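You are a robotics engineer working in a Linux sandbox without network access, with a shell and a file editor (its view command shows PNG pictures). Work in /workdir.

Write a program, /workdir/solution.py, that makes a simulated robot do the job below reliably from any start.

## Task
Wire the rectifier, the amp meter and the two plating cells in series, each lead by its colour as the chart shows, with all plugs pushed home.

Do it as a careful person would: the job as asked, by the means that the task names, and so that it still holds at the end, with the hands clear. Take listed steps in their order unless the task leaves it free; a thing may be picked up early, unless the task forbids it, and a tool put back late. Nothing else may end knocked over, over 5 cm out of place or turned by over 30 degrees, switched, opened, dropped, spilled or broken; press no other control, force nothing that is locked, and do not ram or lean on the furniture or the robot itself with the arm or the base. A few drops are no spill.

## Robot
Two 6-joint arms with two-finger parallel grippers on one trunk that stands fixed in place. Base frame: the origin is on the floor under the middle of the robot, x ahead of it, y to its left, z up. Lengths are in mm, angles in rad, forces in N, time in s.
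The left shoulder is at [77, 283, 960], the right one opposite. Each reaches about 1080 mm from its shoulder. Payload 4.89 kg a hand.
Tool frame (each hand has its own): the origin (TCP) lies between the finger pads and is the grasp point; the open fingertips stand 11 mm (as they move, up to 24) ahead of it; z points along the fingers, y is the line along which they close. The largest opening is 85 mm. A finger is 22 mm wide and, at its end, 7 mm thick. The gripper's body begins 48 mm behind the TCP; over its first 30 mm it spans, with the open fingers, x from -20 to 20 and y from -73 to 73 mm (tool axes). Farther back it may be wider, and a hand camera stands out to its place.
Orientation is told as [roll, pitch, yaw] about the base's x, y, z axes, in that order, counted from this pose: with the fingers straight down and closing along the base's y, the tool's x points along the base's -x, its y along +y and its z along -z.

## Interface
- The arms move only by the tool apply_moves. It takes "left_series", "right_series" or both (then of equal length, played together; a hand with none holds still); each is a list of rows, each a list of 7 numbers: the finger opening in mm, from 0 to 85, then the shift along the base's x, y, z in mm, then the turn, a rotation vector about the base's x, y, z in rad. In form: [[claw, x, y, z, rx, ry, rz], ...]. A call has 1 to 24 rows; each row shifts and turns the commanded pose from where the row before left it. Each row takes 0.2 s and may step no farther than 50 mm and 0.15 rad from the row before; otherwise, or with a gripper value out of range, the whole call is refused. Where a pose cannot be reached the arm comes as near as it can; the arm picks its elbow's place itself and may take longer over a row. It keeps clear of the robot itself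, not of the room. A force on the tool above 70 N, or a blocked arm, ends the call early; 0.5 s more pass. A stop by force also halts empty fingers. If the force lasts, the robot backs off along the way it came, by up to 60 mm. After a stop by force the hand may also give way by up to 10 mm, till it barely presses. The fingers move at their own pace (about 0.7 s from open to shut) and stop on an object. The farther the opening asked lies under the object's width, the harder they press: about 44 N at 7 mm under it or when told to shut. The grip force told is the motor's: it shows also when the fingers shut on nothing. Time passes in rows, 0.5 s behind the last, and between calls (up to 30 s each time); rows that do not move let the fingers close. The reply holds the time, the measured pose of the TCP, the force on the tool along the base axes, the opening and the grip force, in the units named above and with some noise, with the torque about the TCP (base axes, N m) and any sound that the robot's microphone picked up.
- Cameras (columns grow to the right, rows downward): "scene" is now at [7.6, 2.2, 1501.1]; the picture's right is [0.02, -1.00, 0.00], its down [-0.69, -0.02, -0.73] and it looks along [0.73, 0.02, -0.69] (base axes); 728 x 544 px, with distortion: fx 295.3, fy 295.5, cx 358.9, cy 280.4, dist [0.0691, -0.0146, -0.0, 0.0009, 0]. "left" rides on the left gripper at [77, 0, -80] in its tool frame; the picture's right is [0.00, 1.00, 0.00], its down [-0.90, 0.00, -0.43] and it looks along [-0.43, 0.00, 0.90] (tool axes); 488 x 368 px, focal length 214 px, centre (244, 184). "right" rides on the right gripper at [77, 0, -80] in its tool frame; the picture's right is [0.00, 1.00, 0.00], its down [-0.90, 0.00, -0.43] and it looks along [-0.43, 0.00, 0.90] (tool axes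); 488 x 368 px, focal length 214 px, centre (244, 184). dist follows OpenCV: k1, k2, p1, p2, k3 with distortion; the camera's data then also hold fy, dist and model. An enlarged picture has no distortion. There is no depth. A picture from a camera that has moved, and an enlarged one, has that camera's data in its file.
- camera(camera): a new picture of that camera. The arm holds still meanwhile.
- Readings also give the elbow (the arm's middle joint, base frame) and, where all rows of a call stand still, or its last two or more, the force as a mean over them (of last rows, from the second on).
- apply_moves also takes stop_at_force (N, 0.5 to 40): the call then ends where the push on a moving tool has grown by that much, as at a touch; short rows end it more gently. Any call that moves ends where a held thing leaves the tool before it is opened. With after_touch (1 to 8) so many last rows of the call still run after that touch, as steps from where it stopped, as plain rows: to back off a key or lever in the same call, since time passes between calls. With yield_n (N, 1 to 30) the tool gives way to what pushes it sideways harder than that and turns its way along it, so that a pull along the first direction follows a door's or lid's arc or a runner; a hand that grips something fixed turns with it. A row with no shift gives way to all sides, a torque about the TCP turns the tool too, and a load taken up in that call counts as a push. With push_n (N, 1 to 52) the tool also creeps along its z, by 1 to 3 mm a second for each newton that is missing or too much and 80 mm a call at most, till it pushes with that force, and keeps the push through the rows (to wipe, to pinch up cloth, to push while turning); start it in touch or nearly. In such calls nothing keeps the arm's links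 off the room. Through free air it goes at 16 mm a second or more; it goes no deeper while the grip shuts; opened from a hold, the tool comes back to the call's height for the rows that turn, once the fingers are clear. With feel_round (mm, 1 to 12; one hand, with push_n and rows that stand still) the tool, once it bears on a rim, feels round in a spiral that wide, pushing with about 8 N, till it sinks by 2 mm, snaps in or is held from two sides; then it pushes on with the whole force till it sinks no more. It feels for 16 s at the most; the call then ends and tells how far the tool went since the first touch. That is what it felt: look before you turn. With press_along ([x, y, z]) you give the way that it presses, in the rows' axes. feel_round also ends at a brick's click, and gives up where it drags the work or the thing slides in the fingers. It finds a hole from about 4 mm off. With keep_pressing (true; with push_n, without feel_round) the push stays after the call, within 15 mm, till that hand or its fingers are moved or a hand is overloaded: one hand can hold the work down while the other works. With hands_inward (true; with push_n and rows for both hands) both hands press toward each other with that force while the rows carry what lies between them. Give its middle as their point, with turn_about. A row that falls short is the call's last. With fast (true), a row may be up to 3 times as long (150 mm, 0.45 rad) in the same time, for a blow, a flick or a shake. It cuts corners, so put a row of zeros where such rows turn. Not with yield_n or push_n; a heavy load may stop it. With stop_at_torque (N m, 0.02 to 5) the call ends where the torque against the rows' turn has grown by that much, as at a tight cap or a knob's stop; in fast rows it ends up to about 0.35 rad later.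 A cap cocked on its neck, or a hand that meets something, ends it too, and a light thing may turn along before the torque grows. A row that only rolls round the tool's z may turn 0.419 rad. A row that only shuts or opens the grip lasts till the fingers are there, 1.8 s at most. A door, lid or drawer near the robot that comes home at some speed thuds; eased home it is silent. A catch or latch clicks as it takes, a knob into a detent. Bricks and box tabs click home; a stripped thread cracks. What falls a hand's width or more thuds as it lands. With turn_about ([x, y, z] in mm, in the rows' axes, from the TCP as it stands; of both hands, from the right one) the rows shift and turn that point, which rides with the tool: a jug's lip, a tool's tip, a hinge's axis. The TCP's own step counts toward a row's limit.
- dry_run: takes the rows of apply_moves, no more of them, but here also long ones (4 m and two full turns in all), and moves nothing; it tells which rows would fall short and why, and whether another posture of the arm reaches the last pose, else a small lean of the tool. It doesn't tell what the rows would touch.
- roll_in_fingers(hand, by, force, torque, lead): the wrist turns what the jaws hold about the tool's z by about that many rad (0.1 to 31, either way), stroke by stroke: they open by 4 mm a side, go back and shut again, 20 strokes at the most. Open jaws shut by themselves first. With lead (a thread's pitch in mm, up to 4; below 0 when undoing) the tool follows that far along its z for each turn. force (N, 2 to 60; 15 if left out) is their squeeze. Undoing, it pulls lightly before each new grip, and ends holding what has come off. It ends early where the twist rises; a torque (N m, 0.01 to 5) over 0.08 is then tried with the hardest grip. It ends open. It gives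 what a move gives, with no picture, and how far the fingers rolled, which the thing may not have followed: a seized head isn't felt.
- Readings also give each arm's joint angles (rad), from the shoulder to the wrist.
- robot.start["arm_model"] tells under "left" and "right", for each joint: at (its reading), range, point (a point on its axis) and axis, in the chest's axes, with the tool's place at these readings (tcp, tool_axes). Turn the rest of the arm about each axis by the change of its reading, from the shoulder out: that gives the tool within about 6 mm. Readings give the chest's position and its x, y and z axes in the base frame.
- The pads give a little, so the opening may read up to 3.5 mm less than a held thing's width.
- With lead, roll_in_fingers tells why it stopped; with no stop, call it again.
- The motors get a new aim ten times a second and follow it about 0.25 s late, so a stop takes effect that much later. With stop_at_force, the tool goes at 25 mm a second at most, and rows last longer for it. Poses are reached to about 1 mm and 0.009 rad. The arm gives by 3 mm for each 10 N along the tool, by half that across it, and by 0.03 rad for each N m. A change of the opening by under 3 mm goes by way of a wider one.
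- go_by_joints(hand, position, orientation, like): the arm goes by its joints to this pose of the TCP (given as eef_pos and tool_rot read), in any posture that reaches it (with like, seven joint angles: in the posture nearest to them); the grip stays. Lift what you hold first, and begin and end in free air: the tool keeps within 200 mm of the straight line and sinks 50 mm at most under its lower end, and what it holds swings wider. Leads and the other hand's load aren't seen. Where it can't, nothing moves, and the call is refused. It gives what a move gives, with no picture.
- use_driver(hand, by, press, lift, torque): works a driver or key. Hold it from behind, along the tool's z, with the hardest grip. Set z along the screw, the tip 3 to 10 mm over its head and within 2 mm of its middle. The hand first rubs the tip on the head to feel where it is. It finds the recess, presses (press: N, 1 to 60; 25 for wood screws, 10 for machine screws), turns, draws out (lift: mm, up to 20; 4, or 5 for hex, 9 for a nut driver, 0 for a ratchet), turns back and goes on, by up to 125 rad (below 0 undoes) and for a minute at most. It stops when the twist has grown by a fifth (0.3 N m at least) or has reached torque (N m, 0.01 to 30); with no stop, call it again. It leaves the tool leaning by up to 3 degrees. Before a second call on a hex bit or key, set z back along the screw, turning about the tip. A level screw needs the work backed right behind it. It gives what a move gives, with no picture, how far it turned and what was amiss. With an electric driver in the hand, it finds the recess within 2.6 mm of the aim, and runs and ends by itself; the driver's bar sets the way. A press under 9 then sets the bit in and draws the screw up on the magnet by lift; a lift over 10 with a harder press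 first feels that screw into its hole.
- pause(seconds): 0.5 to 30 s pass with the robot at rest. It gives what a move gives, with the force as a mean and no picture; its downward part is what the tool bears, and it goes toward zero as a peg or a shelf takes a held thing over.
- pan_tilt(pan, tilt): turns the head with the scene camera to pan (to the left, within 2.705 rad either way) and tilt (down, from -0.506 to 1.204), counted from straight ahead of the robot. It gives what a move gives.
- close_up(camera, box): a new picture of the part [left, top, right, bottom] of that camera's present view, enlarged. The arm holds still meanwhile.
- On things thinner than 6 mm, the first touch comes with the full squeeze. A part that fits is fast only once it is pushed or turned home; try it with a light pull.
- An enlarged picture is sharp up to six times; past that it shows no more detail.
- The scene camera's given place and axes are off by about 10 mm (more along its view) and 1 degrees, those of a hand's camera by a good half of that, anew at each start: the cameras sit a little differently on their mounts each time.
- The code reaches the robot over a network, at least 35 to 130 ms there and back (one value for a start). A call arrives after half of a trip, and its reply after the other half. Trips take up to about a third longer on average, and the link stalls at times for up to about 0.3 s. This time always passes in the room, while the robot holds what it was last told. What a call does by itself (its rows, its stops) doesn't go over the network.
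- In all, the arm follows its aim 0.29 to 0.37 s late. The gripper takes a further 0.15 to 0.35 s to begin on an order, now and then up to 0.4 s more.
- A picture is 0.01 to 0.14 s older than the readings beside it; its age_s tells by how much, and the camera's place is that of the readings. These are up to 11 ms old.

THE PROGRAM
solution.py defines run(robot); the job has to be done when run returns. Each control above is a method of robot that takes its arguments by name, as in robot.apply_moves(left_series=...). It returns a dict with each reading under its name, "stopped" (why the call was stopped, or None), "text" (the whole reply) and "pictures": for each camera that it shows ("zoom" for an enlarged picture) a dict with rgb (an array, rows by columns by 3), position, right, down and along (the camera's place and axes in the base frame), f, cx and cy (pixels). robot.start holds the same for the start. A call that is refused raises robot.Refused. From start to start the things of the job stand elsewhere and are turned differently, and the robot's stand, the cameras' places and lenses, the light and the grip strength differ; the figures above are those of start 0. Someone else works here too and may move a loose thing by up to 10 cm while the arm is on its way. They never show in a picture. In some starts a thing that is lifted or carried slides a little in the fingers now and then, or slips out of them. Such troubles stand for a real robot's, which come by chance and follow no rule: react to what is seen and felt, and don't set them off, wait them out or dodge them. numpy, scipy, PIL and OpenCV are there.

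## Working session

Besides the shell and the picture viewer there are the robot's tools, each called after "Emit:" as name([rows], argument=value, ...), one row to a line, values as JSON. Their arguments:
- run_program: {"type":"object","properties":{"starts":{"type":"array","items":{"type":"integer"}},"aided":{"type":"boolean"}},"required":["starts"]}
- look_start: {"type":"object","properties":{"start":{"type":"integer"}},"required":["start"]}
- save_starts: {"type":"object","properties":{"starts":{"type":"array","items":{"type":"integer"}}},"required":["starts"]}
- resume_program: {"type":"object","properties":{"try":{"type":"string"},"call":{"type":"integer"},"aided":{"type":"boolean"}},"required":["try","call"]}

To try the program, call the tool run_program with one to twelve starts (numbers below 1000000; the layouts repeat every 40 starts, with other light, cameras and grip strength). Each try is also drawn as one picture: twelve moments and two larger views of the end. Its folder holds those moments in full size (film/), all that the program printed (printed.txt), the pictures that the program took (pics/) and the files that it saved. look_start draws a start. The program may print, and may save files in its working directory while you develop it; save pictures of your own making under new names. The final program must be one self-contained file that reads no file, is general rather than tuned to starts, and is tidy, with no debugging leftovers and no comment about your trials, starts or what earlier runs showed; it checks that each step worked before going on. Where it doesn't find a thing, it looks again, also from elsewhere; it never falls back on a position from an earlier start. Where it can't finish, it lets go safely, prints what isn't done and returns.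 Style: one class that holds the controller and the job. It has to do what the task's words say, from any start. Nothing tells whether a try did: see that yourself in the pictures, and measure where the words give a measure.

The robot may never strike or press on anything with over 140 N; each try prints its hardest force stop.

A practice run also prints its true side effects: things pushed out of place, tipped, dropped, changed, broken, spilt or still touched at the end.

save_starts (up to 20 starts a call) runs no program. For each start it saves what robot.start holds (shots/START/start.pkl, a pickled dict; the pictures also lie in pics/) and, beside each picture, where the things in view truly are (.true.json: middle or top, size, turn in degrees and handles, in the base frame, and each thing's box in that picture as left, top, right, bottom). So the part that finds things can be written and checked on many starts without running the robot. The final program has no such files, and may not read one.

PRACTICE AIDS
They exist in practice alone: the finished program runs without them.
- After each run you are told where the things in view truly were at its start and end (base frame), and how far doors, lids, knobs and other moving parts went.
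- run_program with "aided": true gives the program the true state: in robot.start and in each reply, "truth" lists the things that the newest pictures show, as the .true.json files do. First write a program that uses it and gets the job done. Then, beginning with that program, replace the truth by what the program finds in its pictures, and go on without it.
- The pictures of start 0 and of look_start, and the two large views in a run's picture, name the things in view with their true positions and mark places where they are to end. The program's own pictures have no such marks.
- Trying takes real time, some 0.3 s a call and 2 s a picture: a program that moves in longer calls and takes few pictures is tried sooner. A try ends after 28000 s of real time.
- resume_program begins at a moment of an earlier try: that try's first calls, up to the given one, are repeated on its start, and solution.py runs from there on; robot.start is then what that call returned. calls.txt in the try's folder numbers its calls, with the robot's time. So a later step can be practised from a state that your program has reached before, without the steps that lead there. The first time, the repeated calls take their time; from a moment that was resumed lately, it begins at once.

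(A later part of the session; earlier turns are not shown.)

```bash
cd /workdir; sed -n 520,860p dev/core.py
```

```text
            centre = socket - PLUG_SEAT * axes[:, 0]
            points, normals, _ = outline(view, centre, axes, 0.6)
            rear = (points - centre) @ along < 0
            points, normals = points[rear], normals[rear]
            fits = contrast(view, colour, points - gaps[:, None, None] * along, normals, 0.8)
            scores = np.average(fits, 1, 1 + 4 * (normals @ along) ** 2)
            guesses.append((scores.max(), centre - gaps[scores.argmax()] * along, axes))
    score, centre, axes = max(guesses, key=lambda guess: guess[0])
    if score < 0.45:
        return None

    def in_socket(centre, axes):
        ways = plug_axes(yaw)
        prior = np.append((home - centre) @ ways, np.cross(axes[:, 0], along) @ ways)
        return both_ways(ways), prior, np.array([20, 1.0, 0.05, 0.5, 0.005, 0.05])

    centre, _, _ = fit_plug([view], colour, centre, axes, in_socket, (1.2, 0.8),
                            lambda points, normals, on_pin: (points - centre) @ along < 0)
    return float((home - centre) @ along)


def fit_head_mount(view, seen, faces):
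    """The head camera's error on its mount, from sockets whose places are known."""
    places = np.array([socket_place(faces[name], side) for name in seen for side in (LEFT, RIGHT)])
    pixels = np.concatenate([face["pixels"] for face in seen.values()])
    spread = np.array([8, 8, 8, 0.015, 0.015, 0.015])
    return least_squares(
        lambda x: np.append(project(make_view(view["picture"], x), places) - pixels, 0.7 * x / spread),
        np.zeros(6), loss="cauchy", f_scale=2.0, x_scale=spread).x


# ---------------------------------------------------------------- room for the hand

def box_block(name, face, bench):
    """A box as a block: its middle, axes and half sizes."""
    width, height = BOXES[name][:2]
    middle = np.array([*face["middle"][:2], bench + height / 2]) + BOX_DEPTH / 2 * ahead(face["yaw"])
    return middle, plug_axes(face["yaw"]), np.array([BOX_DEPTH, width, height]) / 2


def plug_block(plug):
    return plug["centre"], plug_axes(plug_angles(plug["axes"])[0]), np.array([26.0, 7.0, 7.0])


def block_outline(view, block):
    middle, axes, half = block
    corners = np.array([[x, y, z] for x in (-1, 1) for y in (-1, 1) for z in (-1, 1)]) * half
    return cv2.convexHull(project(view, middle + corners @ axes.T).astype(np.float32))[:, 0]


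def hand_points(opening):
    """Points on the fingers, the gripper's body and its camera, in the tool's axes."""
    inner = opening / 2
    slabs = [((-11, 11), (inner, inner + 7), 24), ((-11, 11), (inner, inner + 7), 8),
             ((-11, 11), (inner, inner + 10), -8), ((-15, 15), (inner, inner + 28), -25),
             ((-20, 20), (0, 68), -48), ((-20, 20), (0, 68), -78), ((-42, 42), (0, 45), -85),
             ((-45, 45), (0, 45), -125), ((-45, 45), (0, 45), -170),
             ((55, 100), (0, 28), -60), ((55, 100), (0, 28), -105)]
    return np.array([[x, side * y, z] for xs, ys, z in slabs for x in np.linspace(*xs, 4)
                     for y in np.linspace(*ys, 3) for side in (LEFT, RIGHT)])


def clearance(points, blocks):
    """The least distance to the blocks as these points come straight down to their places."""
    least = np.inf
    for middle, axes, half in blocks:
        local = (points - middle) @ axes
        local[:, :2] = np.abs(local[:, :2])
        outside = local - half
        distances = np.linalg.norm(np.maximum(outside, 0), axis=1) + np.minimum(outside.max(1), 0)
        least = min(least, distances.min())
    return least


def plan_grasp(plug, boxes, others):
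    """The best way to take a lying plug with the hand clear of the boxes and other plugs.

    Only a `fit` grasp can insert it; another serves to lay it elsewhere.
    """
    yaw, pitch, roll = plug_angles(plug["axes"])
    bottom = plug["centre"][2] - resting_height(roll)
    ways = [(0.0, GRASP_TILT + np.clip(pitch, -0.3, 0.3), lean, 12 * abs(lean))
            for lean in (0, -0.2, 0.2, -0.4, 0.4)]
    ways += [(turn, tilt, lean, 12 + 12 * abs(lean) + 8 * abs(tilt - GRASP_TILT))
             for turn in (0.0, np.pi) for tilt in (0.0, GRASP_TILT, 0.7) for lean in (0, -0.4, 0.4)]
    grasps = []
    for turn, tilt, lean, cost in ways:
        heading = wrap(yaw + turn)
        axes = tool_axes(heading, tilt, lean)
        for opening in (GRASP_OPENING, 20.0):
            points = hand_points(opening) @ axes.T
            place = plug["centre"] - axes @ GRASP_REACH
            place[2] = max(bottom + 1.4 - points[:, 2].min(), place[2] - 3)
            room = min(clearance(place + points, boxes) - 8, clearance(place + points, others) - 1.5)
            grasps.append({"place": place, "axes": axes, "opening": opening, "fit": cost < 12, "room": room,
                           "cost": cost + (GRASP_OPENING - opening) / 8 + 6 * max(-room, 0)
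                           + 30 * max(abs(heading) - 2.0, 0)})
    return min(grasps, key=lambda grasp: grasp["cost"])


# ---------------------------------------------------------------- the job

class Wiring:
    """The controller and the job.  A step that fails raises RuntimeError; the job then lets
    go, looks afresh and tries again."""

    def __init__(self, robot):
        self.robot = robot
        self.state = dict(robot.start)
        self.opening = {hand: float(self.state[hand + "_finger_gap"]) for hand in PARK}
        self.mounts = {camera: np.zeros(6) for camera in ("scene", *PARK)}
        self.bench = dict.fromkeys(self.mounts, BENCH_HEIGHT)   # as each camera measures it
        self.head_picture = robot.start["pictures"]["scene"]
        self.start_poses = {hand: self.pose(hand) for hand in PARK}
        self.faces = {}         # box -> where its face is
        self.hands = {}         # box -> the hand that serves it
        self.colours = {socket: colour for colour, sockets in CHART.items() for socket in sockets}
        self.gaps = {}          # socket with a plug in it -> how far that stands off the face
        self.pressed = set()    # the sockets whose plugs were felt to go home
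        self.lying = []         # the plugs seen on the bench
        self.failures = dict.fromkeys(self.colours, 0)
        self.taken_from = None  # the pose at which the held plug was gripped

    # ------------------------------------------------------------ moving

    def call(self, control, **arguments):
        reply = getattr(self.robot, control)(**arguments)
        self.state.update(reply)
        return reply

    def pose(self, hand):
        axes = Rotation.from_euler("xyz", self.state[hand + "_tool_rot"]).as_matrix() @ TOOL_DOWN
        return np.array(self.state[hand + "_eef_pos"], float), axes

    def load(self, hand):
        """The force and the torque (N mm) on the tool."""
        return np.array([self.state[hand + "_contact_force"], self.state[hand + "_moment"]]) * [[1], [1000]]

    def row(self, hand, shift=(0, 0, 0), turn=(0, 0, 0)):
        return [min(self.opening[hand], 85.0), *map(float, shift), *map(float, turn)]

    def play(self, hand, rows, **options):
        """Run rows; False if they were stopped."""
        return not any(self.call("apply_moves", **{hand + "_series": rows[first:first + 24]},
                                 **options)["stopped"] for first in range(0, len(rows), 24))

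    def move(self, hand, place, axes=None, guard=None):
        """Go straight to a pose and settle; False if stopped or short.  `guard` is the force
        to stop at.  The hand turns by way of facing ahead, never round the back."""
        last = tool_angles(self.pose(hand)[1] if axes is None else axes)
        for _ in range(2):
            here, now = self.pose(hand)
            first = tool_angles(now)
            count = int(max(np.linalg.norm(place - here) / 40, np.abs(last - first).sum() / 0.14)) + 1
            steps = [tool_axes(*angles) for angles in np.linspace(first, last, count + 1)]
            rows = [self.row(hand, (place - here) / count, Rotation.from_matrix(after @ before.T).as_rotvec())
                    for before, after in zip(steps, steps[1:])]
            if not self.play(hand, rows + [self.row(hand)], **({"stop_at_force": guard} if guard else {})):
                return False
            short = np.linalg.norm(self.pose(hand)[0] - place)
            if short < 2.5 or (guard and np.linalg.norm(self.load(hand)[0]) > guard):
                break
        return short < 4

    def grip(self, hand, opening):
        self.opening[hand] = float(opening)
        self.play(hand, [self.row(hand)])

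    def holding(self, hand):
        return self.opening[hand] == 0 and self.state[hand + "_finger_gap"] > 8

    def rise(self, hand):
        """Take the hand straight up till it is clear of the boxes."""
        here = self.pose(hand)[0]
        if here[2] < self.bench[hand] + CLEAR_HEIGHT - 10:
            self.move(hand, np.append(here[:2], self.bench[hand] + CLEAR_HEIGHT))

    def travel(self, hand, place, axes):
        """Bring the empty hand to a pose, or as near as it reaches, from above."""
        self.rise(hand)
        over = np.append(place[:2], max(place[2], self.bench[hand] + CLEAR_HEIGHT))
        self.move(hand, over, axes)
        if over[2] > place[2] and not self.state["stopped"]:
            self.move(hand, place, axes, guard=15)
        if self.state["stopped"]:
            raise RuntimeError("the %s hand met something on its way" % hand)

    def carry(self, hand, place, axes=None):
        arrived = self.move(hand, place, axes, CARRY_GUARD)
        if not self.holding(hand):
            raise RuntimeError("the plug slipped out of the fingers")
        if not arrived:
            raise RuntimeError("the plug or its lead was held back")

    def park(self, hand):
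        if np.linalg.norm(self.pose(hand)[0] - PARK[hand]) > 10:
            self.rise(hand)
            self.move(hand, np.array(PARK[hand], float), tool_axes(0, 0))

    # ------------------------------------------------------------ looking

    def look(self, camera, points=None):
        """A new view; given points, it is enlarged to the part that holds them."""
        if points is None:
            picture = self.call("camera", camera=camera)["pictures"][camera]
        else:
            whole = self.head_picture if camera == "scene" else self.hand_picture(camera)
            pixels = project(make_view(whole, self.mounts[camera]), np.array(points))
            box = np.clip([pixels.min(0), pixels.max(0) + 1], 0, whole["rgb"].shape[1::-1])
            picture = self.call("close_up", camera=camera, box=box.astype(int).ravel().tolist())["pictures"]["zoom"]
        return make_view(picture, self.mounts[camera])

    def hand_picture(self, hand):
        """The hand's first picture, with its camera's data moved to where the hand is now."""
        picture = self.robot.start["pictures"][hand]
        (start, start_axes), (place, axes) = self.start_poses[hand], self.pose(hand)
        turn = axes @ start_axes.T
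        return dict(picture, position=place + turn @ (picture["position"] - start),
                    **{name: turn @ picture[name] for name in ("right", "down", "along")})

    def overview(self, low, high):
        """This part of the bench from the head."""
        return self.look("scene", [[x, y, BENCH_HEIGHT + z] for x in (low[0], high[0])
                                   for y in (low[1], high[1]) for z in (0, 80)])

    def turn_head(self, pan, tilt):
        self.call("pan_tilt", pan=pan, tilt=tilt)
        self.call("pause", seconds=0.5)
        self.head_picture = self.look("scene")["picture"]

    def see_faces(self, camera, view, low, high, slack=2.5):
        faces = find_faces(view, low, high, self.bench[camera] + SOCKET_HEIGHT, slack)
        return name_faces(faces, self.faces)

    def work_area(self, front, back, sides):
        middles = np.array([face["middle"][:2] for face in self.faces.values()])
        return middles.min(0) - (front, sides), middles.max(0) + (back, sides)

    def seated_plug(self, socket):
        face = self.faces[socket[0]]
        return {"centre": socket_place(face, socket[1]) - (PLUG_SEAT + self.gaps[socket]) * ahead(face["yaw"]),
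                "axes": plug_axes(face["yaw"])}

    def blocks(self, camera):
        """What stands on the bench: the boxes and the plugs in their sockets."""
        return ([box_block(name, face, self.bench[camera]) for name, face in self.faces.items()],
                [plug_block(self.seated_plug(socket)) for socket in self.gaps])

    def see_plugs(self, camera, view, colour, low, high):
        covers = [block_outline(view, block) for blocks in self.blocks(camera) for block in blocks]
        return find_plugs(view, colour, low, high, self.bench[camera], covers, 8)

    def find_boxes(self):
        """Find the four boxes from the head, and share them out between the hands."""
        for pan, tilt in ((0.0, 0.72), (0.25, 0.62), (-0.25, 0.62), (0.0, 0.55)):
            self.turn_head(pan, tilt)
            middle = 850 * ahead(pan)[:2]
            for reach in ((230, 520), (330, 750)):
                low, high = middle - reach, middle + reach
                self.faces.update(self.see_faces("scene", self.overview(low, high), low, high, 5))
                if len(self.faces) == len(BOXES):
                    row = sorted(self.faces, key=lambda name: -self.faces[name]["middle"][1])
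                    self.hands = dict(zip(row, ("left", "left", "right", "right")))
                    return
        raise RuntimeError("not found: " + ", ".join(name for name in BOXES if name not in self.faces))

    def calibrate_hand(self, hand):
        """Measure how the hand's camera sits, and the bench's height, on its boxes' sockets."""
        names = [name for name in self.hands if self.hands[name] == hand]
        for _ in range(3):
            sightings = []
            for back, height, yaw, tilt in ((130, 200, 0, 0.55), (115, 180, 0.6, 0.65), (55, 190, 0, 0.2),
                                            (115, 180, -0.6, 0.65), (130, 170, 0, 0.9)):
                middle = np.mean([self.faces[name]["middle"] for name in names], 0)
                self.travel(hand, middle - back * ahead(yaw) + (height - SOCKET_HEIGHT) * UP,
                            tool_axes(yaw, tilt))
                view = self.look(hand)
                seen = self.see_faces(hand, view, middle[:2] - (170, 300), middle[:2] + (170, 300), 8)
                seen = {name: seen[name] for name in names if name in seen}
                sightings += [(view["picture"], name, face["pixels"]) for name, face in seen.items()]
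                self.faces.update(seen)
            if len(sightings) < 6:
                continue
            _, faces, misfit = fit_mount(sightings, self.faces)
            good = [sighting for sighting, off in zip(sightings, misfit) if off < 1.0]
            if len(good) >= max(6, 0.85 * len(sightings)) and len({id(seen[0]) for seen in good}) >= 4:
                self.mounts[hand], faces, _ = fit_mount(good, faces)
                self.faces.update(faces)
                self.bench[hand] = next(iter(faces.values()))["middle"][2] - SOCKET_HEIGHT
                return
        raise RuntimeError("the %s hand's camera could not be calibrated" % hand)

    def calibrate_head(self):
        """Measure how the head's camera sits, on the sockets that the hands have measured."""
        self.bench["scene"] = (self.bench["left"] + self.bench["right"]) / 2
        view = self.overview(*self.work_area(330, 60, 220))
        seen = self.see_faces("scene", view, *self.work_area(130, 130, 170), 5)
        if len(seen) >= 2:
            self.mounts["scene"] = fit_head_mount(view, seen, self.faces)

    def survey(self):
        """From the head: where the boxes stand now, and which plugs still lie on the bench."""
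        for hand in PARK:
            self.park(hand)
        for front, sides in ((330, 220), (420, 380)):
            low, high = self.work_area(front, 60, sides)
            view = self.overview(low, high)
            for name, face in self.see_faces("scene", view, *self.work_area(130, 130, 170), 4).items():
                if np.linalg.norm(face["middle"] - self.faces[name]["middle"]) > 8:
                    self.faces[name] = face
            self.lying = []
            for colour, sockets in CHART.items():
                free = sum(socket not in self.gaps for socket in sockets)
                if free:
                    self.lying += [plug for plug in self.see_plugs("scene", view, colour, low, high)[:free]
                                   if plug["score"] > 0.7]
            if len(self.lying) + len(self.gaps) == len(self.colours):
                return

    def see_box(self, hand, name):
        """Measure a box's face from in front of it."""
        for back, height in ((58, 130), (58, 130), (70, 150), (110, 185)):
            face = self.faces[name]
            place = face["middle"] - back * ahead(face["yaw"]) + (height - SOCKET_HEIGHT) * UP
            if self.holding(hand):
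                self.carry(hand, np.append(self.pose(hand)[0][:2], place[2]))
                self.carry(hand, place, tool_axes(face["yaw"], GRASP_TILT))
            else:
                self.travel(hand, place + 45 * UP, tool_axes(face["yaw"], GRASP_TILT))
            seen = self.see_faces(hand, self.look(hand), face["middle"][:2] - 170, face["middle"][:2] + 170)
            if name in seen:
                self.faces[name] = seen[name]
                if np.linalg.norm(seen[name]["middle"] - face["middle"]) < 25:
                    return seen[name]
        raise RuntimeError("the %s's sockets were not seen" % name)

    def inspect(self, hand, name):
        """See which of a box's sockets hold their plugs, and how far these stand out."""
        face = self.see_box(hand, name)
        middle, yaw = face["middle"], face["yaw"]
        self.travel(hand, middle - 20 * ahead(yaw) + (CLEAR_HEIGHT - SOCKET_HEIGHT) * UP, tool_axes(yaw, 0.1))
```

```bash
cd /workdir; sed -n 860,1141p dev/core.py; cat dev/log_tail.py dev/mk.sh dev/chk.py dev/ed.py dev/lib.py dev/show.py
```

```text
        self.travel(hand, middle - 20 * ahead(yaw) + (CLEAR_HEIGHT - SOCKET_HEIGHT) * UP, tool_axes(yaw, 0.1))
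        view = self.look(hand, [middle + x * ahead(yaw) + y * beside(yaw) for x in (-65, 20) for y in (-55, 55)])
        face = fit_face(view, socket_place(face, LEFT), socket_place(face, RIGHT))
        for side in (LEFT, RIGHT):
            socket = name, side
            self.gaps[socket] = seated_gap(view, self.colours[socket], socket_place(face, side), face["yaw"])
            if self.gaps[socket] is None:
                del self.gaps[socket]
            if self.gaps.get(socket, np.inf) > SEATED_GAP:
                self.pressed.discard(socket)

    def see_held(self, hand, name, colour):
        """The held plug's middle and axes in the tool's frame, seen against the bench and the box's middle."""
        face = self.faces[name]
        along, across = ahead(face["yaw"]), beside(face["yaw"])
        self.carry(hand, face["middle"] - 90 * along + 41 * UP)
        place, axes = self.pose(hand)
        view = self.look(hand, [place + axes @ GRASP_REACH + x * along + y * across + x / 3 * UP
                                for x in (-30, 40) for y in (-20, 20)])
        centre, plug, fits = fit_held(view, colour, (place, axes), self.state[hand + "_finger_gap"])
        if fits.mean() < 0.6:
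            raise RuntimeError("the plug was not seen in the fingers")
        return (centre - place) @ axes, axes.T @ plug

    # ------------------------------------------------------------ handling a plug

    def grasp_for(self, camera, plug):
        boxes, seated = self.blocks(camera)
        others = [plug_block(other) for other in self.lying
                  if np.linalg.norm(other["centre"] - plug["centre"]) > 10]
        return plan_grasp(plug, boxes, seated + others)

    def see_closer(self, hand, view, plug):
        """Check from lower down that a plug seen in `view` is still there, and measure its height."""
        views, guess = [view, self.look(hand)], (plug["colour"], plug["centre"], plug["axes"])
        expect = lying_on(self.bench[hand], 2)
        if fit_plug(views[1:], *guess, expect, (3, 2, 1.2))[2].mean() < 0.25:
            raise RuntimeError("the %s plug has moved" % plug["colour"])
        centre, axes, fits = fit_plug(views, *guess, expect, (3, 2, 1.2))
        raised = centre[2] > plug["centre"][2] + 1.5
        return dict(plug, centre=centre, axes=axes) if fits.mean() > 0.7 and raised else plug

    def pick(self, hand, plug):
        """Take a plug from the bench; False if the grasp only serves to lay it elsewhere."""
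        colour = plug["colour"]
        self.lying = [other for other in self.lying if other is not plug]
        self.opening[hand] = GRASP_OPENING
        for _ in range(4):
            grasp = self.grasp_for(hand, plug)
            self.travel(hand, grasp["place"] + 70 * UP, grasp["axes"])
            view = self.look(hand)
            near = [seen for seen in self.see_plugs(hand, view, colour, plug["centre"] - 70, plug["centre"] + 70)
                    if seen["score"] > 0.6]
            if not near:
                raise RuntimeError("the %s plug is no longer where it lay" % colour)
            last, plug = plug, min(near, key=lambda seen: np.linalg.norm(seen["centre"] - plug["centre"]))
            if np.linalg.norm(plug["centre"] - last["centre"]) < 12:
                break
        grasp = self.grasp_for(hand, plug)
        self.opening[hand] = grasp["opening"]
        if grasp["room"] < -6 or not self.move(hand, grasp["place"] + 25 * UP, grasp["axes"], 8):
            raise RuntimeError("no room for the hand at the %s plug" % colour)
        grasp = self.grasp_for(hand, self.see_closer(hand, view, plug))
        self.opening[hand] = grasp["opening"]
        self.move(hand, grasp["place"] + 14 * UP, grasp["axes"], 8)
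        self.move(hand, grasp["place"], guard=6)
        if self.state["stopped"] or self.load(hand)[0, 2] > 2.5:
            if self.pose(hand)[0][2] > grasp["place"][2] + 6:
                raise RuntimeError("a finger came down on something beside the %s plug" % colour)
            self.play(hand, [self.row(hand, (0.8 + 0.4 * max(self.load(hand)[0, 2], 0)) * UP), self.row(hand)])
        self.taken_from = self.pose(hand)
        self.grip(hand, 0)
        if not 10 < self.state[hand + "_finger_gap"] < PLUG_DIAGONAL + 0.6:
            raise RuntimeError("the fingers did not close on the %s plug alone" % colour)
        self.carry(hand, self.pose(hand)[0] + 40 * UP)
        return grasp["fit"]

    def lay_down(self, hand, place, axes):
        """Set the held plug on the bench and let go of it."""
        here = self.pose(hand)[0]
        height = max(here[2], place[2] + 60)
        self.move(hand, np.append(here[:2], height), guard=CARRY_GUARD)
        self.move(hand, np.append(place[:2], height), axes, CARRY_GUARD)
        self.move(hand, np.append(self.pose(hand)[0][:2], place[2] + 1), guard=4)

    def let_go(self, hand):
        if self.holding(hand) and self.taken_from:
            self.lay_down(hand, *self.taken_from)
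        self.taken_from = None
        if self.opening[hand] == 0:
            self.grip(hand, GRASP_OPENING)
        self.rise(hand)

    def push_home(self, hand, socket, aim, tip):
        """Push the held plug in at `aim`, giving way to what bends it, until it is home.
        `tip` is the pin's end in the tool's frame.  False if the pin met the face."""
        self.call("pause", seconds=0.5)
        rest, start = self.load(hand), self.pose(hand)[0]
        along = axis = ahead(self.faces[socket[0]]["yaw"])
        since_snap, push, shift, turn = 0, 0.0, np.zeros(3), np.zeros(3)
        for _ in range(60):
            step = (2.5 if push < 3 else 1.5) * along
            self.play(hand, [self.row(hand, step + shift, turn), self.row(hand), self.row(hand)])
            since_snap += since_snap > 0 or "snap" in self.state["text"]
            place, axes = self.pose(hand)
            force, torque = self.load(hand) - rest
            along = turned(turn) @ along
            off, pin = place + axes @ tip - aim, axes @ tip - 8 * along
            push, depth = -force @ along, off @ axis
            sideways, bending = force + push * along, torque - np.cross(pin, force)
            self.trace(hand, depth, push, sideways, bending, since_snap, off @ np.cross(UP, axis), off[2])
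            missed = push > 6 and depth < 6
            if (missed or since_snap > 2 or push > (HOME_PUSH if since_snap else HARDEST_PUSH)
                    or not self.holding(hand) or np.linalg.norm(place - start) > 65):
                break
            bending -= along * (bending @ along)
            turn = np.clip(beyond_play(bending, 40) / 8000, -0.03, 0.03) * (depth > 5)
            shift = np.clip(beyond_play(sideways, 1.0) / 8, -1, 1) - np.cross(turn, pin)
            if depth < -2 and push < 2:
                shift = np.clip(depth * axis - off, -1.5, 1.5)
        if since_snap:
            self.pressed.add(socket)
        self.ease_off(hand, rest)
        return not missed

    def ease_off(self, hand, rest):
        """Take the strain out of the arm, so that nothing jumps when the fingers open."""
        for _ in range(6):
            force = self.load(hand)[0] - rest[0]
            if np.linalg.norm(force) < 2.5:
                return
            self.play(hand, [self.row(hand, np.clip(force / 6, -4, 4)), self.row(hand), self.row(hand)])

    def insert(self, hand, socket):
        """Put the held plug into its socket."""
        name, side = socket
        for left, up in ((0, 0), (0, 2), (0, -2), (2, 0), (-2, 0)):
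            face = self.see_box(hand, name)
            centre, plug = self.see_held(hand, name, self.colours[socket])
            yaw, pitch, _ = plug_angles(tool_axes(0, GRASP_TILT) @ plug)
            if abs(pitch) > 0.25 or centre[0] > 7:
                raise RuntimeError("the plug sits askew in the fingers")
            axes = tool_axes(face["yaw"] - yaw, GRASP_TILT - pitch)
            tip = centre + PLUG_TIP * plug[:, 0]
            aim = socket_place(face, side) + left * beside(face["yaw"]) + up * UP
            before = aim - 7 * ahead(face["yaw"]) - axes @ tip
            self.carry(hand, before - 8 * ahead(face["yaw"]), axes)
            self.carry(hand, before, axes)
            if self.push_home(hand, socket, aim, tip):
                self.taken_from = None
                return
            self.carry(hand, before - 12 * ahead(face["yaw"]), axes)
        raise RuntimeError("the pin did not find the socket")

    def press_in(self, hand, socket):
        """Grip a plug that stands out of its socket and push it home."""
        plug, face = self.seated_plug(socket), self.faces[socket[0]]
        axes = tool_axes(face["yaw"], GRASP_TILT)
        place = plug["centre"] - 5 * ahead(face["yaw"]) - 3 * UP - axes @ GRASP_REACH
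        self.opening[hand] = GRASP_OPENING
        self.travel(hand, place + 25 * UP, axes)
        if not self.move(hand, place, guard=5):
            raise RuntimeError("the fingers did not get round the plug")
        self.grip(hand, 0)
        if not self.holding(hand):
            raise RuntimeError("the fingers did not close on the plug")
        tip = (plug["centre"] + PLUG_TIP * ahead(face["yaw"]) - place) @ axes
        if self.push_home(hand, socket, socket_place(face, socket[1]), tip):
            self.pressed.add(socket)

    # ------------------------------------------------------------ the whole job

    def open_sockets(self):
        return [socket for socket in self.colours if not (socket in self.gaps and socket in self.pressed)]

    def place_of(self, socket):
        return socket_place(self.faces[socket[0]], socket[1])

    def pairs(self, colour):
        """Which of a lead's lying plugs goes to which of its empty sockets."""
        sockets = sorted((socket for socket in CHART[colour] if socket not in self.gaps),
                         key=lambda socket: self.place_of(socket)[1])
        plugs = sorted((plug for plug in self.lying if plug["colour"] == colour),
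                       key=lambda plug: plug["centre"][1])
        if len(plugs) == len(sockets):
            return list(zip(sockets, plugs))
        return [(min(sockets, key=lambda socket: abs(self.place_of(socket)[1] - plug["centre"][1])), plug)
                for plug in plugs]

    def awkwardness(self, socket, plug):
        """How ill it suits to take this plug next.  A begun lead is finished first, and no
        lead should come to hang over a plug that has yet to be picked up."""
        colour, place = plug["colour"], self.place_of(socket)
        other = next(end for end in CHART[colour] if end != socket)
        cost = (self.grasp_for("scene", plug)["cost"] + 12 * self.failures[socket]
                + np.linalg.norm(place - plug["centre"]) / 50)
        if other in self.gaps:
            return cost - 15
        toward = np.sign(self.place_of(other)[1] - place[1])
        span = abs(self.place_of(other)[1] - place[1])
        for lying in self.lying:
            across = toward * (lying["centre"][1] - place[1])
            if lying["colour"] == colour:
                cost += 20 * (lying is not plug and across < 40)
            elif place[0] - lying["centre"][0] < 190:
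                under = -25 < across < span + 25 if span < 200 else min(abs(across), abs(across - span)) < 45
                cost += 4 * under
        beside_other = (other[0], -other[1])
        return cost + 3 * (beside_other in self.gaps) + 4 * (span > 200)

    def next_plug(self):
        """The socket to serve next and the lying plug for it."""
        choices = [pair for colour in CHART for pair in self.pairs(colour)]
        if not choices:
            raise RuntimeError("no plug was found on the bench")
        return min(choices, key=lambda pair: self.awkwardness(*pair))

    def serve(self, socket, plug):
        """Get a plug home in this socket: the given one, or the one that stands out of it."""
        hand = self.hands[socket[0]]
        for other in PARK:
            if other != hand:
                self.park(other)
        try:
            if plug is None:
                self.press_in(hand, socket)
            elif self.pick(hand, plug):
                self.insert(hand, socket)
            else:
                face = self.faces[socket[0]]
                place = socket_place(face, socket[1]) - 110 * ahead(face["yaw"])
                self.taken_from = np.append(place[:2], self.taken_from[0][2]), self.taken_from[1]
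        except RuntimeError as trouble:
            print("%s lead at the %s: %s" % (self.colours[socket], socket[0], trouble))
        self.let_go(hand)
        self.inspect(hand, socket[0])
        self.failures[socket] += socket in self.open_sockets()

    def check_all(self):
        for name, hand in self.hands.items():
            self.park("left" if hand == "right" else "right")
            self.inspect(hand, name)

    def wire(self):
        for hand in PARK:
            self.park(hand)
        self.find_boxes()
        for hand in PARK:
            self.calibrate_hand(hand)
            self.park(hand)
        self.calibrate_head()
        for _ in range(30):
            try:
                standing_out = [socket for socket in self.open_sockets() if socket in self.gaps]
                if standing_out:
                    self.serve(min(standing_out, key=self.failures.get), None)
                elif self.open_sockets():
                    self.survey()
                    self.serve(*self.next_plug())
                if not self.open_sockets():
                    self.check_all()
                    if not self.open_sockets():
                        return
            except RuntimeError as trouble:
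                print(trouble)

    def run(self):
        try:
            self.wire()
        except (RuntimeError, self.robot.Refused) as trouble:
            print("Stopped:", trouble)
        for hand in PARK:
            self.let_go(hand)
            self.park(hand)
        for name, side in self.open_sockets():
            print("Not done: the %s plug is not home in the %s." % (self.colours[name, side], name))
        if not self.open_sockets():
            print("All plugs are home.")


def run(robot):
    Wiring(robot).run()

# ---- dev logging
import pickle, inspect, time
np.set_printoptions(precision=2,suppress=True,linewidth=200)
LOG=[]; TXT=[]
def note(*a): TXT.append(' '.join(str(x) for x in a))
_fs=seated_gap
def seated_gap(view,colour,socket,yaw):
    r=_fs(view,colour,socket,yaw)
    if r is not None: note('  seated',colour,f"gap {r:.1f}")
    return r
_fh=fit_held
def fit_held(view,colour,tool,opening):
    r=_fh(view,colour,tool,opening)
    note('  held',colour,'gap',opening,'at',(r[0]-tool[0])@tool[1],'ang',np.degrees(plug_angles(tool_axes(0,GRASP_TILT)@tool[1].T@r[1])).round(1),f'q {r[2].mean():.2f}')
    return r
class Dev(Wiring):
    n=0
    def call(s,control,**a):
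        r=Wiring.call(s,control,**a); s.n+=1
        if r.get('stopped'): note('  STOP call',s.n,[f.function for f in inspect.stack()[2:7]],r['stopped'][:90])
        for k in r:
            if 'reach' in k: note('  REACH',s.n,[f.function for f in inspect.stack()[3:6]],r[k])
        t=r.get('text','')
        if 'heard' in t: note('  call',s.n,t[t.index('heard'):].split('\n')[0][:60])
        return r
    def look(s,camera,points=None):
        v=Wiring.look(s,camera,points); box=None
        fn=[f.function for f in inspect.stack()[1:4]]
        LOG.append(dict(tag=(fn[0] if fn[0]!='overview' else fn[1]),n=s.n,cam=camera,box=box,pic=v['picture'],mount=s.mounts[camera].copy(),bench=dict(s.bench),colour=getattr(s,'col',None),gaps=dict(s.gaps),name=getattr(s,'nm',None),faces={k:dict(middle=f['middle'],yaw=f['yaw']) for k,f in s.faces.items()},st={k:x for k,x in s.state.items() if k not in('pictures','arm_model','text')}))
        return v
    def trace(s,hand,depth,push,side,bend,snapped,oy,oz):
        note(f'    d {depth:5.1f} off {oy:4.1f} {oz:4.1f} push {push:5.1f} side {side.round(1)} bend {bend.round()}','SNAP' if snapped else '')
    def inspect(s,hand,name):
        s.nm=name; Wiring.inspect(s,hand,name)
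    def survey(s):
        Wiring.survey(s); note('survey pic',len(LOG)-1,[(p['colour'][:3],round(p['score'],2)) for p in s.lying],'seated',len(s.gaps))
    def serve(s,socket,plug):
        s.col=s.colours[socket]
        note('serve',socket,s.col,'call',s.n,'pic',len(LOG),None if plug is None else (plug['centre'].round(),np.degrees(plug_angles(plug['axes'])).round(),{k:v for k,v in s.grasp_for('scene',plug).items() if k in('opening','fit','room','cost')}))
        Wiring.serve(s,socket,plug)
_print=print
def print(*a): note('PRINT',*a); _print(*a)
def save():
    open('trace.txt','w').write('\n'.join(TXT)+'\n')
    for e in LOG:
        p=dict(e['pic']); p['png']=cv2.imencode('.png',p.pop('rgb'))[1]; e['pic']=p
    pickle.dump(LOG,open('log.pkl','wb'))
def run(robot):
    w=Dev(robot)
    try: w.run()
    finally: save()
cd /workdir && cat dev/core.py dev/log_tail.py > solution.py && python -c "import solution"
import sys,re,glob
# summary of traces
for run in sys.argv[1:]:
    L=open(run+'/trace.txt').read().split('\n'); offs=[]; got=False; n=0; mx=0; miss=0; held=0
    for l in L:
        if l.startswith('serve'): n+=1
        if l.startswith('  held'): got=False; held+=1
        m=re.match(r'    d +(\S+) off +(\S+) +(\S+) push +(\S+)',l)
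        if m:
            d,y,z,p=map(float,m.groups()); mx=max(mx,p)
            if d>8 and not got: got=True; offs.append(f'{y:.1f},{z:.1f}')
    print(run.split('/')[-1],'serves',n,'held',held,'maxpush',mx,'offs',' '.join(offs))
    for l in L:
        if l.startswith(('PRINT','  REACH','  STOP')) and 'All plugs' not in l or ('heard' in l and 'snap' not in l): print('     ',l[:170])
class Ed:
    def __init__(s,f='/workdir/dev/core.py'): s.f=f; s.s=open(f).read()
    def rep(s,a,b):
        assert s.s.count(a)>=1,a
        s.s=s.s.replace(a,b)
    def between(s,a,b,new):
        i=s.s.index(a); j=s.s.index(b,i); s.s=s.s[:i]+new+s.s[j:]
    def save(s): open(s.f,'w').write(s.s)
import pickle,cv2,numpy as np,sys,glob
sys.path.insert(0,'/workdir/dev')
from core import *
np.set_printoptions(precision=2,suppress=True,linewidth=200)
def load(run):
    log=pickle.load(open(run+'/log.pkl','rb'))
    for e in log:
        if 'png' in e['pic']: e['pic']['rgb']=cv2.imdecode(e['pic'].pop('png'),1)
    return log
def view(e): return make_view(e['pic'],e.get('mount',np.zeros(6)))
def sheet(ims,nc,sc=1,out='/workdir/dev/g.png',size=(488,368)):
    W,H=int(size[0]*sc),int(size[1]*sc); o=[]
    for im,t in ims:
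        k=min(W/im.shape[1],H/im.shape[0]); im=cv2.resize(im[...,::-1],None,fx=k,fy=k,interpolation=cv2.INTER_CUBIC if k>1 else cv2.INTER_AREA)
        c=np.zeros((H,W,3),np.uint8); c[:im.shape[0],:im.shape[1]]=im[:H,:W]; cv2.putText(c,str(t),(4,14),0,.5,(255,0,255),1); o.append(c)
    while len(o)%nc: o.append(o[0]*0)
    cv2.imwrite(out,np.vstack([np.hstack(o[k:k+nc]) for k in range(0,len(o),nc)]))
def tool(e):
    h=e['cam']; return np.array(e['st'][h+'_eef_pos']),Rotation.from_euler('xyz',e['st'][h+'_tool_rot']).as_matrix()@TOOL_DOWN
def draw(v,c,A,K=1,crop=None,im=None):
    im=cv2.resize(v['picture']['rgb'],None,fx=K,fy=K,interpolation=cv2.INTER_CUBIC) if im is None else im
    for p in project(v,outline(v,c,A,max(.6,2*pixel_size(v,c)/K))[0]): cv2.circle(im,tuple(((p*K-.5)*16).astype(int)),10,(0,255,0),-1,cv2.LINE_AA,4)
    if crop:
        m=(project(v,c)*K).astype(int); im=cv2.getRectSubPix(im,(crop,crop),tuple(map(float,m)))
    return im
def tplug(e,col,near,yaw=None):
    ts=[t for t in e['st']['truth'] if t['name']==col+' plug']
    if not ts: return None
    t=min(ts,key=lambda t:np.linalg.norm(np.array(t['centre'])-near)); A=plug_axes(np.radians(t['yaw']+90) if yaw is None else yaw,np.radians(t['tilt']-90))
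    return np.array(t['centre'])-2.5*A[:,0],A
from lib import *
run=sys.argv[1]; nc=int(sys.argv[2]); sc=float(sys.argv[3]); tags=sys.argv[4].split(','); a,b=(map(int,sys.argv[5].split(':')) if len(sys.argv)>5 else (0,999))
log=load(run)
sheet([(e['pic']['rgb'],f"{i} {e['tag']}") for i,e in enumerate(log) if e['tag'].split(' ')[0] in tags or str(i) in tags or tags==['all']][a:b],nc,sc)
```

```bash
cd /workdir; grep -v '^    d' runs/013_start7/trace.txt | cut -c1-220 | sed -n 1,110p; ls runs/013_start7 runs/013_start7/film
```

```text
survey pic 13 [('red', 0.91), ('red', 0.9), ('yel', 0.9), ('yel', 0.88), ('blu', 0.84), ('blu', 0.8), ('bla', 0.91), ('bla', 0.88)] seated 0
serve ('amp meter', -1) yellow call 34 pic 14 (array([790.,  83., 748.]), array([ 5.,  0., 13.]), {'opening': 28.0, 'fit': True, 'room': np.float64(55.61256836601053), 'cost': 0.0})
  held yellow gap 11.9 at [-3.12  0.7  24.17] ang [ 0.7  1.5 -2.1] q 0.79
  call 72 heard: snap
  seated yellow gap 0.3
survey pic 20 [('red', 0.91), ('red', 0.9), ('yel', 0.9), ('blu', 0.83), ('blu', 0.82), ('bla', 0.91), ('bla', 0.89)] seated 1
serve ('copper cell', 1) yellow call 88 pic 21 (array([794.,   2., 747.]), array([-25.,   0.,  15.]), {'opening': 28.0, 'fit': True, 'room': np.float64(40.01886662328482), 'cost': 0.0})
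  held yellow gap 11.8 at [-0.99  0.24 24.12] ang [ 0.   1.5 -0.7] q 0.92
  call 118 heard: snap
  seated yellow gap 0.0
survey pic 27 [('red', 0.91), ('red', 0.9), ('blu', 0.83), ('blu', 0.81), ('bla', 0.91), ('bla', 0.9)] seated 2
serve ('amp meter', 1) red call 134 pic 28 (array([772., 213., 746.]), array([27.,  0., -3.]), {'opening': 28.0, 'fit': True, 'room': np.float64(54.24550015972104), 'cost': 0.0})
  held red gap 12.1 at [-0.49  1.31 23.28] ang [ 0.6  1.1 -1.4] q 0.84
  call 166 heard: snap
  seated red gap -0.3
  seated yellow gap 0.9
survey pic 34 [('red', 0.92), ('blu', 0.83), ('blu', 0.81), ('bla', 0.91), ('bla', 0.9)] seated 3
serve ('rectifier', -1) red call 184 pic 35 (array([738., 297., 747.]), array([ 58.,   0., -11.]), {'opening': 28.0, 'fit': True, 'room': np.float64(74.72032719841114), 'cost': 0.0})
  held red gap 12.1 at [ 0.41  0.69 23.9 ] ang [ 0.5  1.  -2.3] q 0.85
  call 217 heard: snap
  seated red gap -0.2
survey pic 42 [('blu', 0.84), ('blu', 0.82), ('bla', 0.91), ('bla', 0.9)] seated 4
serve ('copper cell', -1) blue call 232 pic 43 (array([795., -70., 746.]), array([ 8.,  0., -1.]), {'opening': 28.0, 'fit': True, 'room': np.float64(29.25360522242397), 'cost': 0.0})
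  held blue gap 11.9 at [-0.84  0.36 22.88] ang [0.2 1.8 0.2] q 0.91
  call 263 heard: snap
  seated yellow gap 0.2
  seated blue gap 0.4
survey pic 49 [('blu', 0.84), ('bla', 0.91), ('bla', 0.88)] seated 5
serve ('nickel cell', 1) blue call 280 pic 50 (array([ 808., -162.,  746.]), array([-20.,   0.,  -5.]), {'opening': 28.0, 'fit': True, 'room': np.float64(1.8368384593419824), 'cost': 0.0})
  held blue gap 12.1 at [-0.91  0.08 23.33] ang [0.  0.2 0.3] q 0.85
  call 309 heard: snap
  seated blue gap 0.4
survey pic 56 [('bla', 0.91), ('bla', 0.71)] seated 6
serve ('rectifier', 1) black call 321 pic 57 (array([789., 472., 746.]), array([-2.,  0.,  5.]), {'opening': 28.0, 'fit': True, 'room': np.float64(89.9506773770239), 'cost': 0.0})
  held black gap 12.0 at [-0.98  0.86 23.  ] ang [ 0.4  4.2 -1.5] q 0.79
  call 353 heard: snap
  seated black gap -0.1
  seated red gap -0.1
survey pic 64 [] seated 7
PRINT no plug was found on the bench
survey pic 66 [] seated 7
PRINT no plug was found on the bench
survey pic 68 [] seated 7
PRINT no plug was found on the bench
survey pic 70 [] seated 7
PRINT no plug was found on the bench
survey pic 72 [] seated 7
PRINT no plug was found on the bench
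survey pic 74 [] seated 7
PRINT no plug was found on the bench
survey pic 76 [] seated 7
PRINT no plug was found on the bench
survey pic 78 [] seated 7
PRINT no plug was found on the bench
survey pic 80 [] seated 7
PRINT no plug was found on the bench
survey pic 82 [] seated 7
PRINT no plug was found on the bench
survey pic 84 [] seated 7
PRINT no plug was found on the bench
survey pic 86 [] seated 7
PRINT no plug was found on the bench
survey pic 88 [] seated 7
PRINT no plug was found on the bench
survey pic 90 [] seated 7
PRINT no plug was found on the bench
survey pic 92 [] seated 7
PRINT no plug was found on the bench
survey pic 94 [] seated 7
PRINT no plug was found on the bench
survey pic 96 [] seated 7
PRINT no plug was found on the bench
survey pic 98 [] seated 7
PRINT no plug was found on the bench
survey pic 100 [] seated 7
PRINT no plug was found on the bench
survey pic 101 [('bla', 0.71)] seated 7
serve ('nickel cell', -1) black call 410 pic 102 (array([ 753., -129.,  746.]), array([166.,  -0.,  -5.]), {'opening': 28.0, 'fit': False, 'room': np.float64(71.1634598441126), 'cost': 12.0})
PRINT black lead at the nickel cell: the fingers did not close on the black plug alone
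  seated blue gap 0.5
survey pic 106 [('bla', 0.9)] seated 7
serve ('nickel cell', -1) black call 428 pic 107 (array([ 774., -142.,  746.]), array([-13.,   0.,  -3.]), {'opening': 28.0, 'fit': True, 'room': np.float64(48.37449755769896), 'cost': 0.0})
  held black gap 11.9 at [ 0.09  0.18 23.6 ] ang [ 0.2  5.9 -1.7] q 0.72
  call 467 heard: snap
  seated blue gap 1.0
survey pic 113 [('bla', 0.71)] seated 7
serve ('nickel cell', -1) black call 480 pic 114 (array([868., -62., 748.]), array([-85.,  -0., -44.]), {'opening': 28.0, 'fit': False, 'room': np.float64(-24.114603958166413), 'cost': np.float64(161.4876237489985)})
  STOP call 483 ['play', 'move', 'travel', 'pick', 'serve'] stopped in row 2 (right hand): the force on the tool changed by as much as was asked; the 
PRINT black lead at the nickel cell: the right hand met something on its way
  seated blue gap 1.0
survey pic 117 [('bla', 0.71)] seated 7
serve ('nickel cell', -1) black call 491 pic 118 (array([867., -62., 748.]), array([-84.,   0.,  27.]), {'opening': 28.0, 'fit': False, 'room': np.float64(-24.028368727698535), 'cost': np.float64(160.97021236619122)})
  STOP call 494 ['play', 'move', 'travel', 'pick', 'serve'] stopped in row 3 (right hand): the force on the tool changed by as much as was asked; the 
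PRINT black lead at the nickel cell: the right hand met something on its way
  seated blue gap 1.0
PRINT Not done: the black plug is not home in the nickel cell.
runs/013_start7:
calls.txt
film
film.png
log.pkl
pics
printed.txt
solution.py
trace.txt

runs/013_start7/film:
00_0s.png
01_31s.png
02_55s.png
03_92s.png
04_118s.png
05_172s.png
06_219s.png
07_308s.png
08_386s.png
09_532s.png
10_622s.png
11_725s.png
```

```bash
cd /workdir/dev; python show.py ../runs/013_start7 3 1.3 56,64,101,102,103,106,110,111,112,113,116,117
```

```text
(no output)
```

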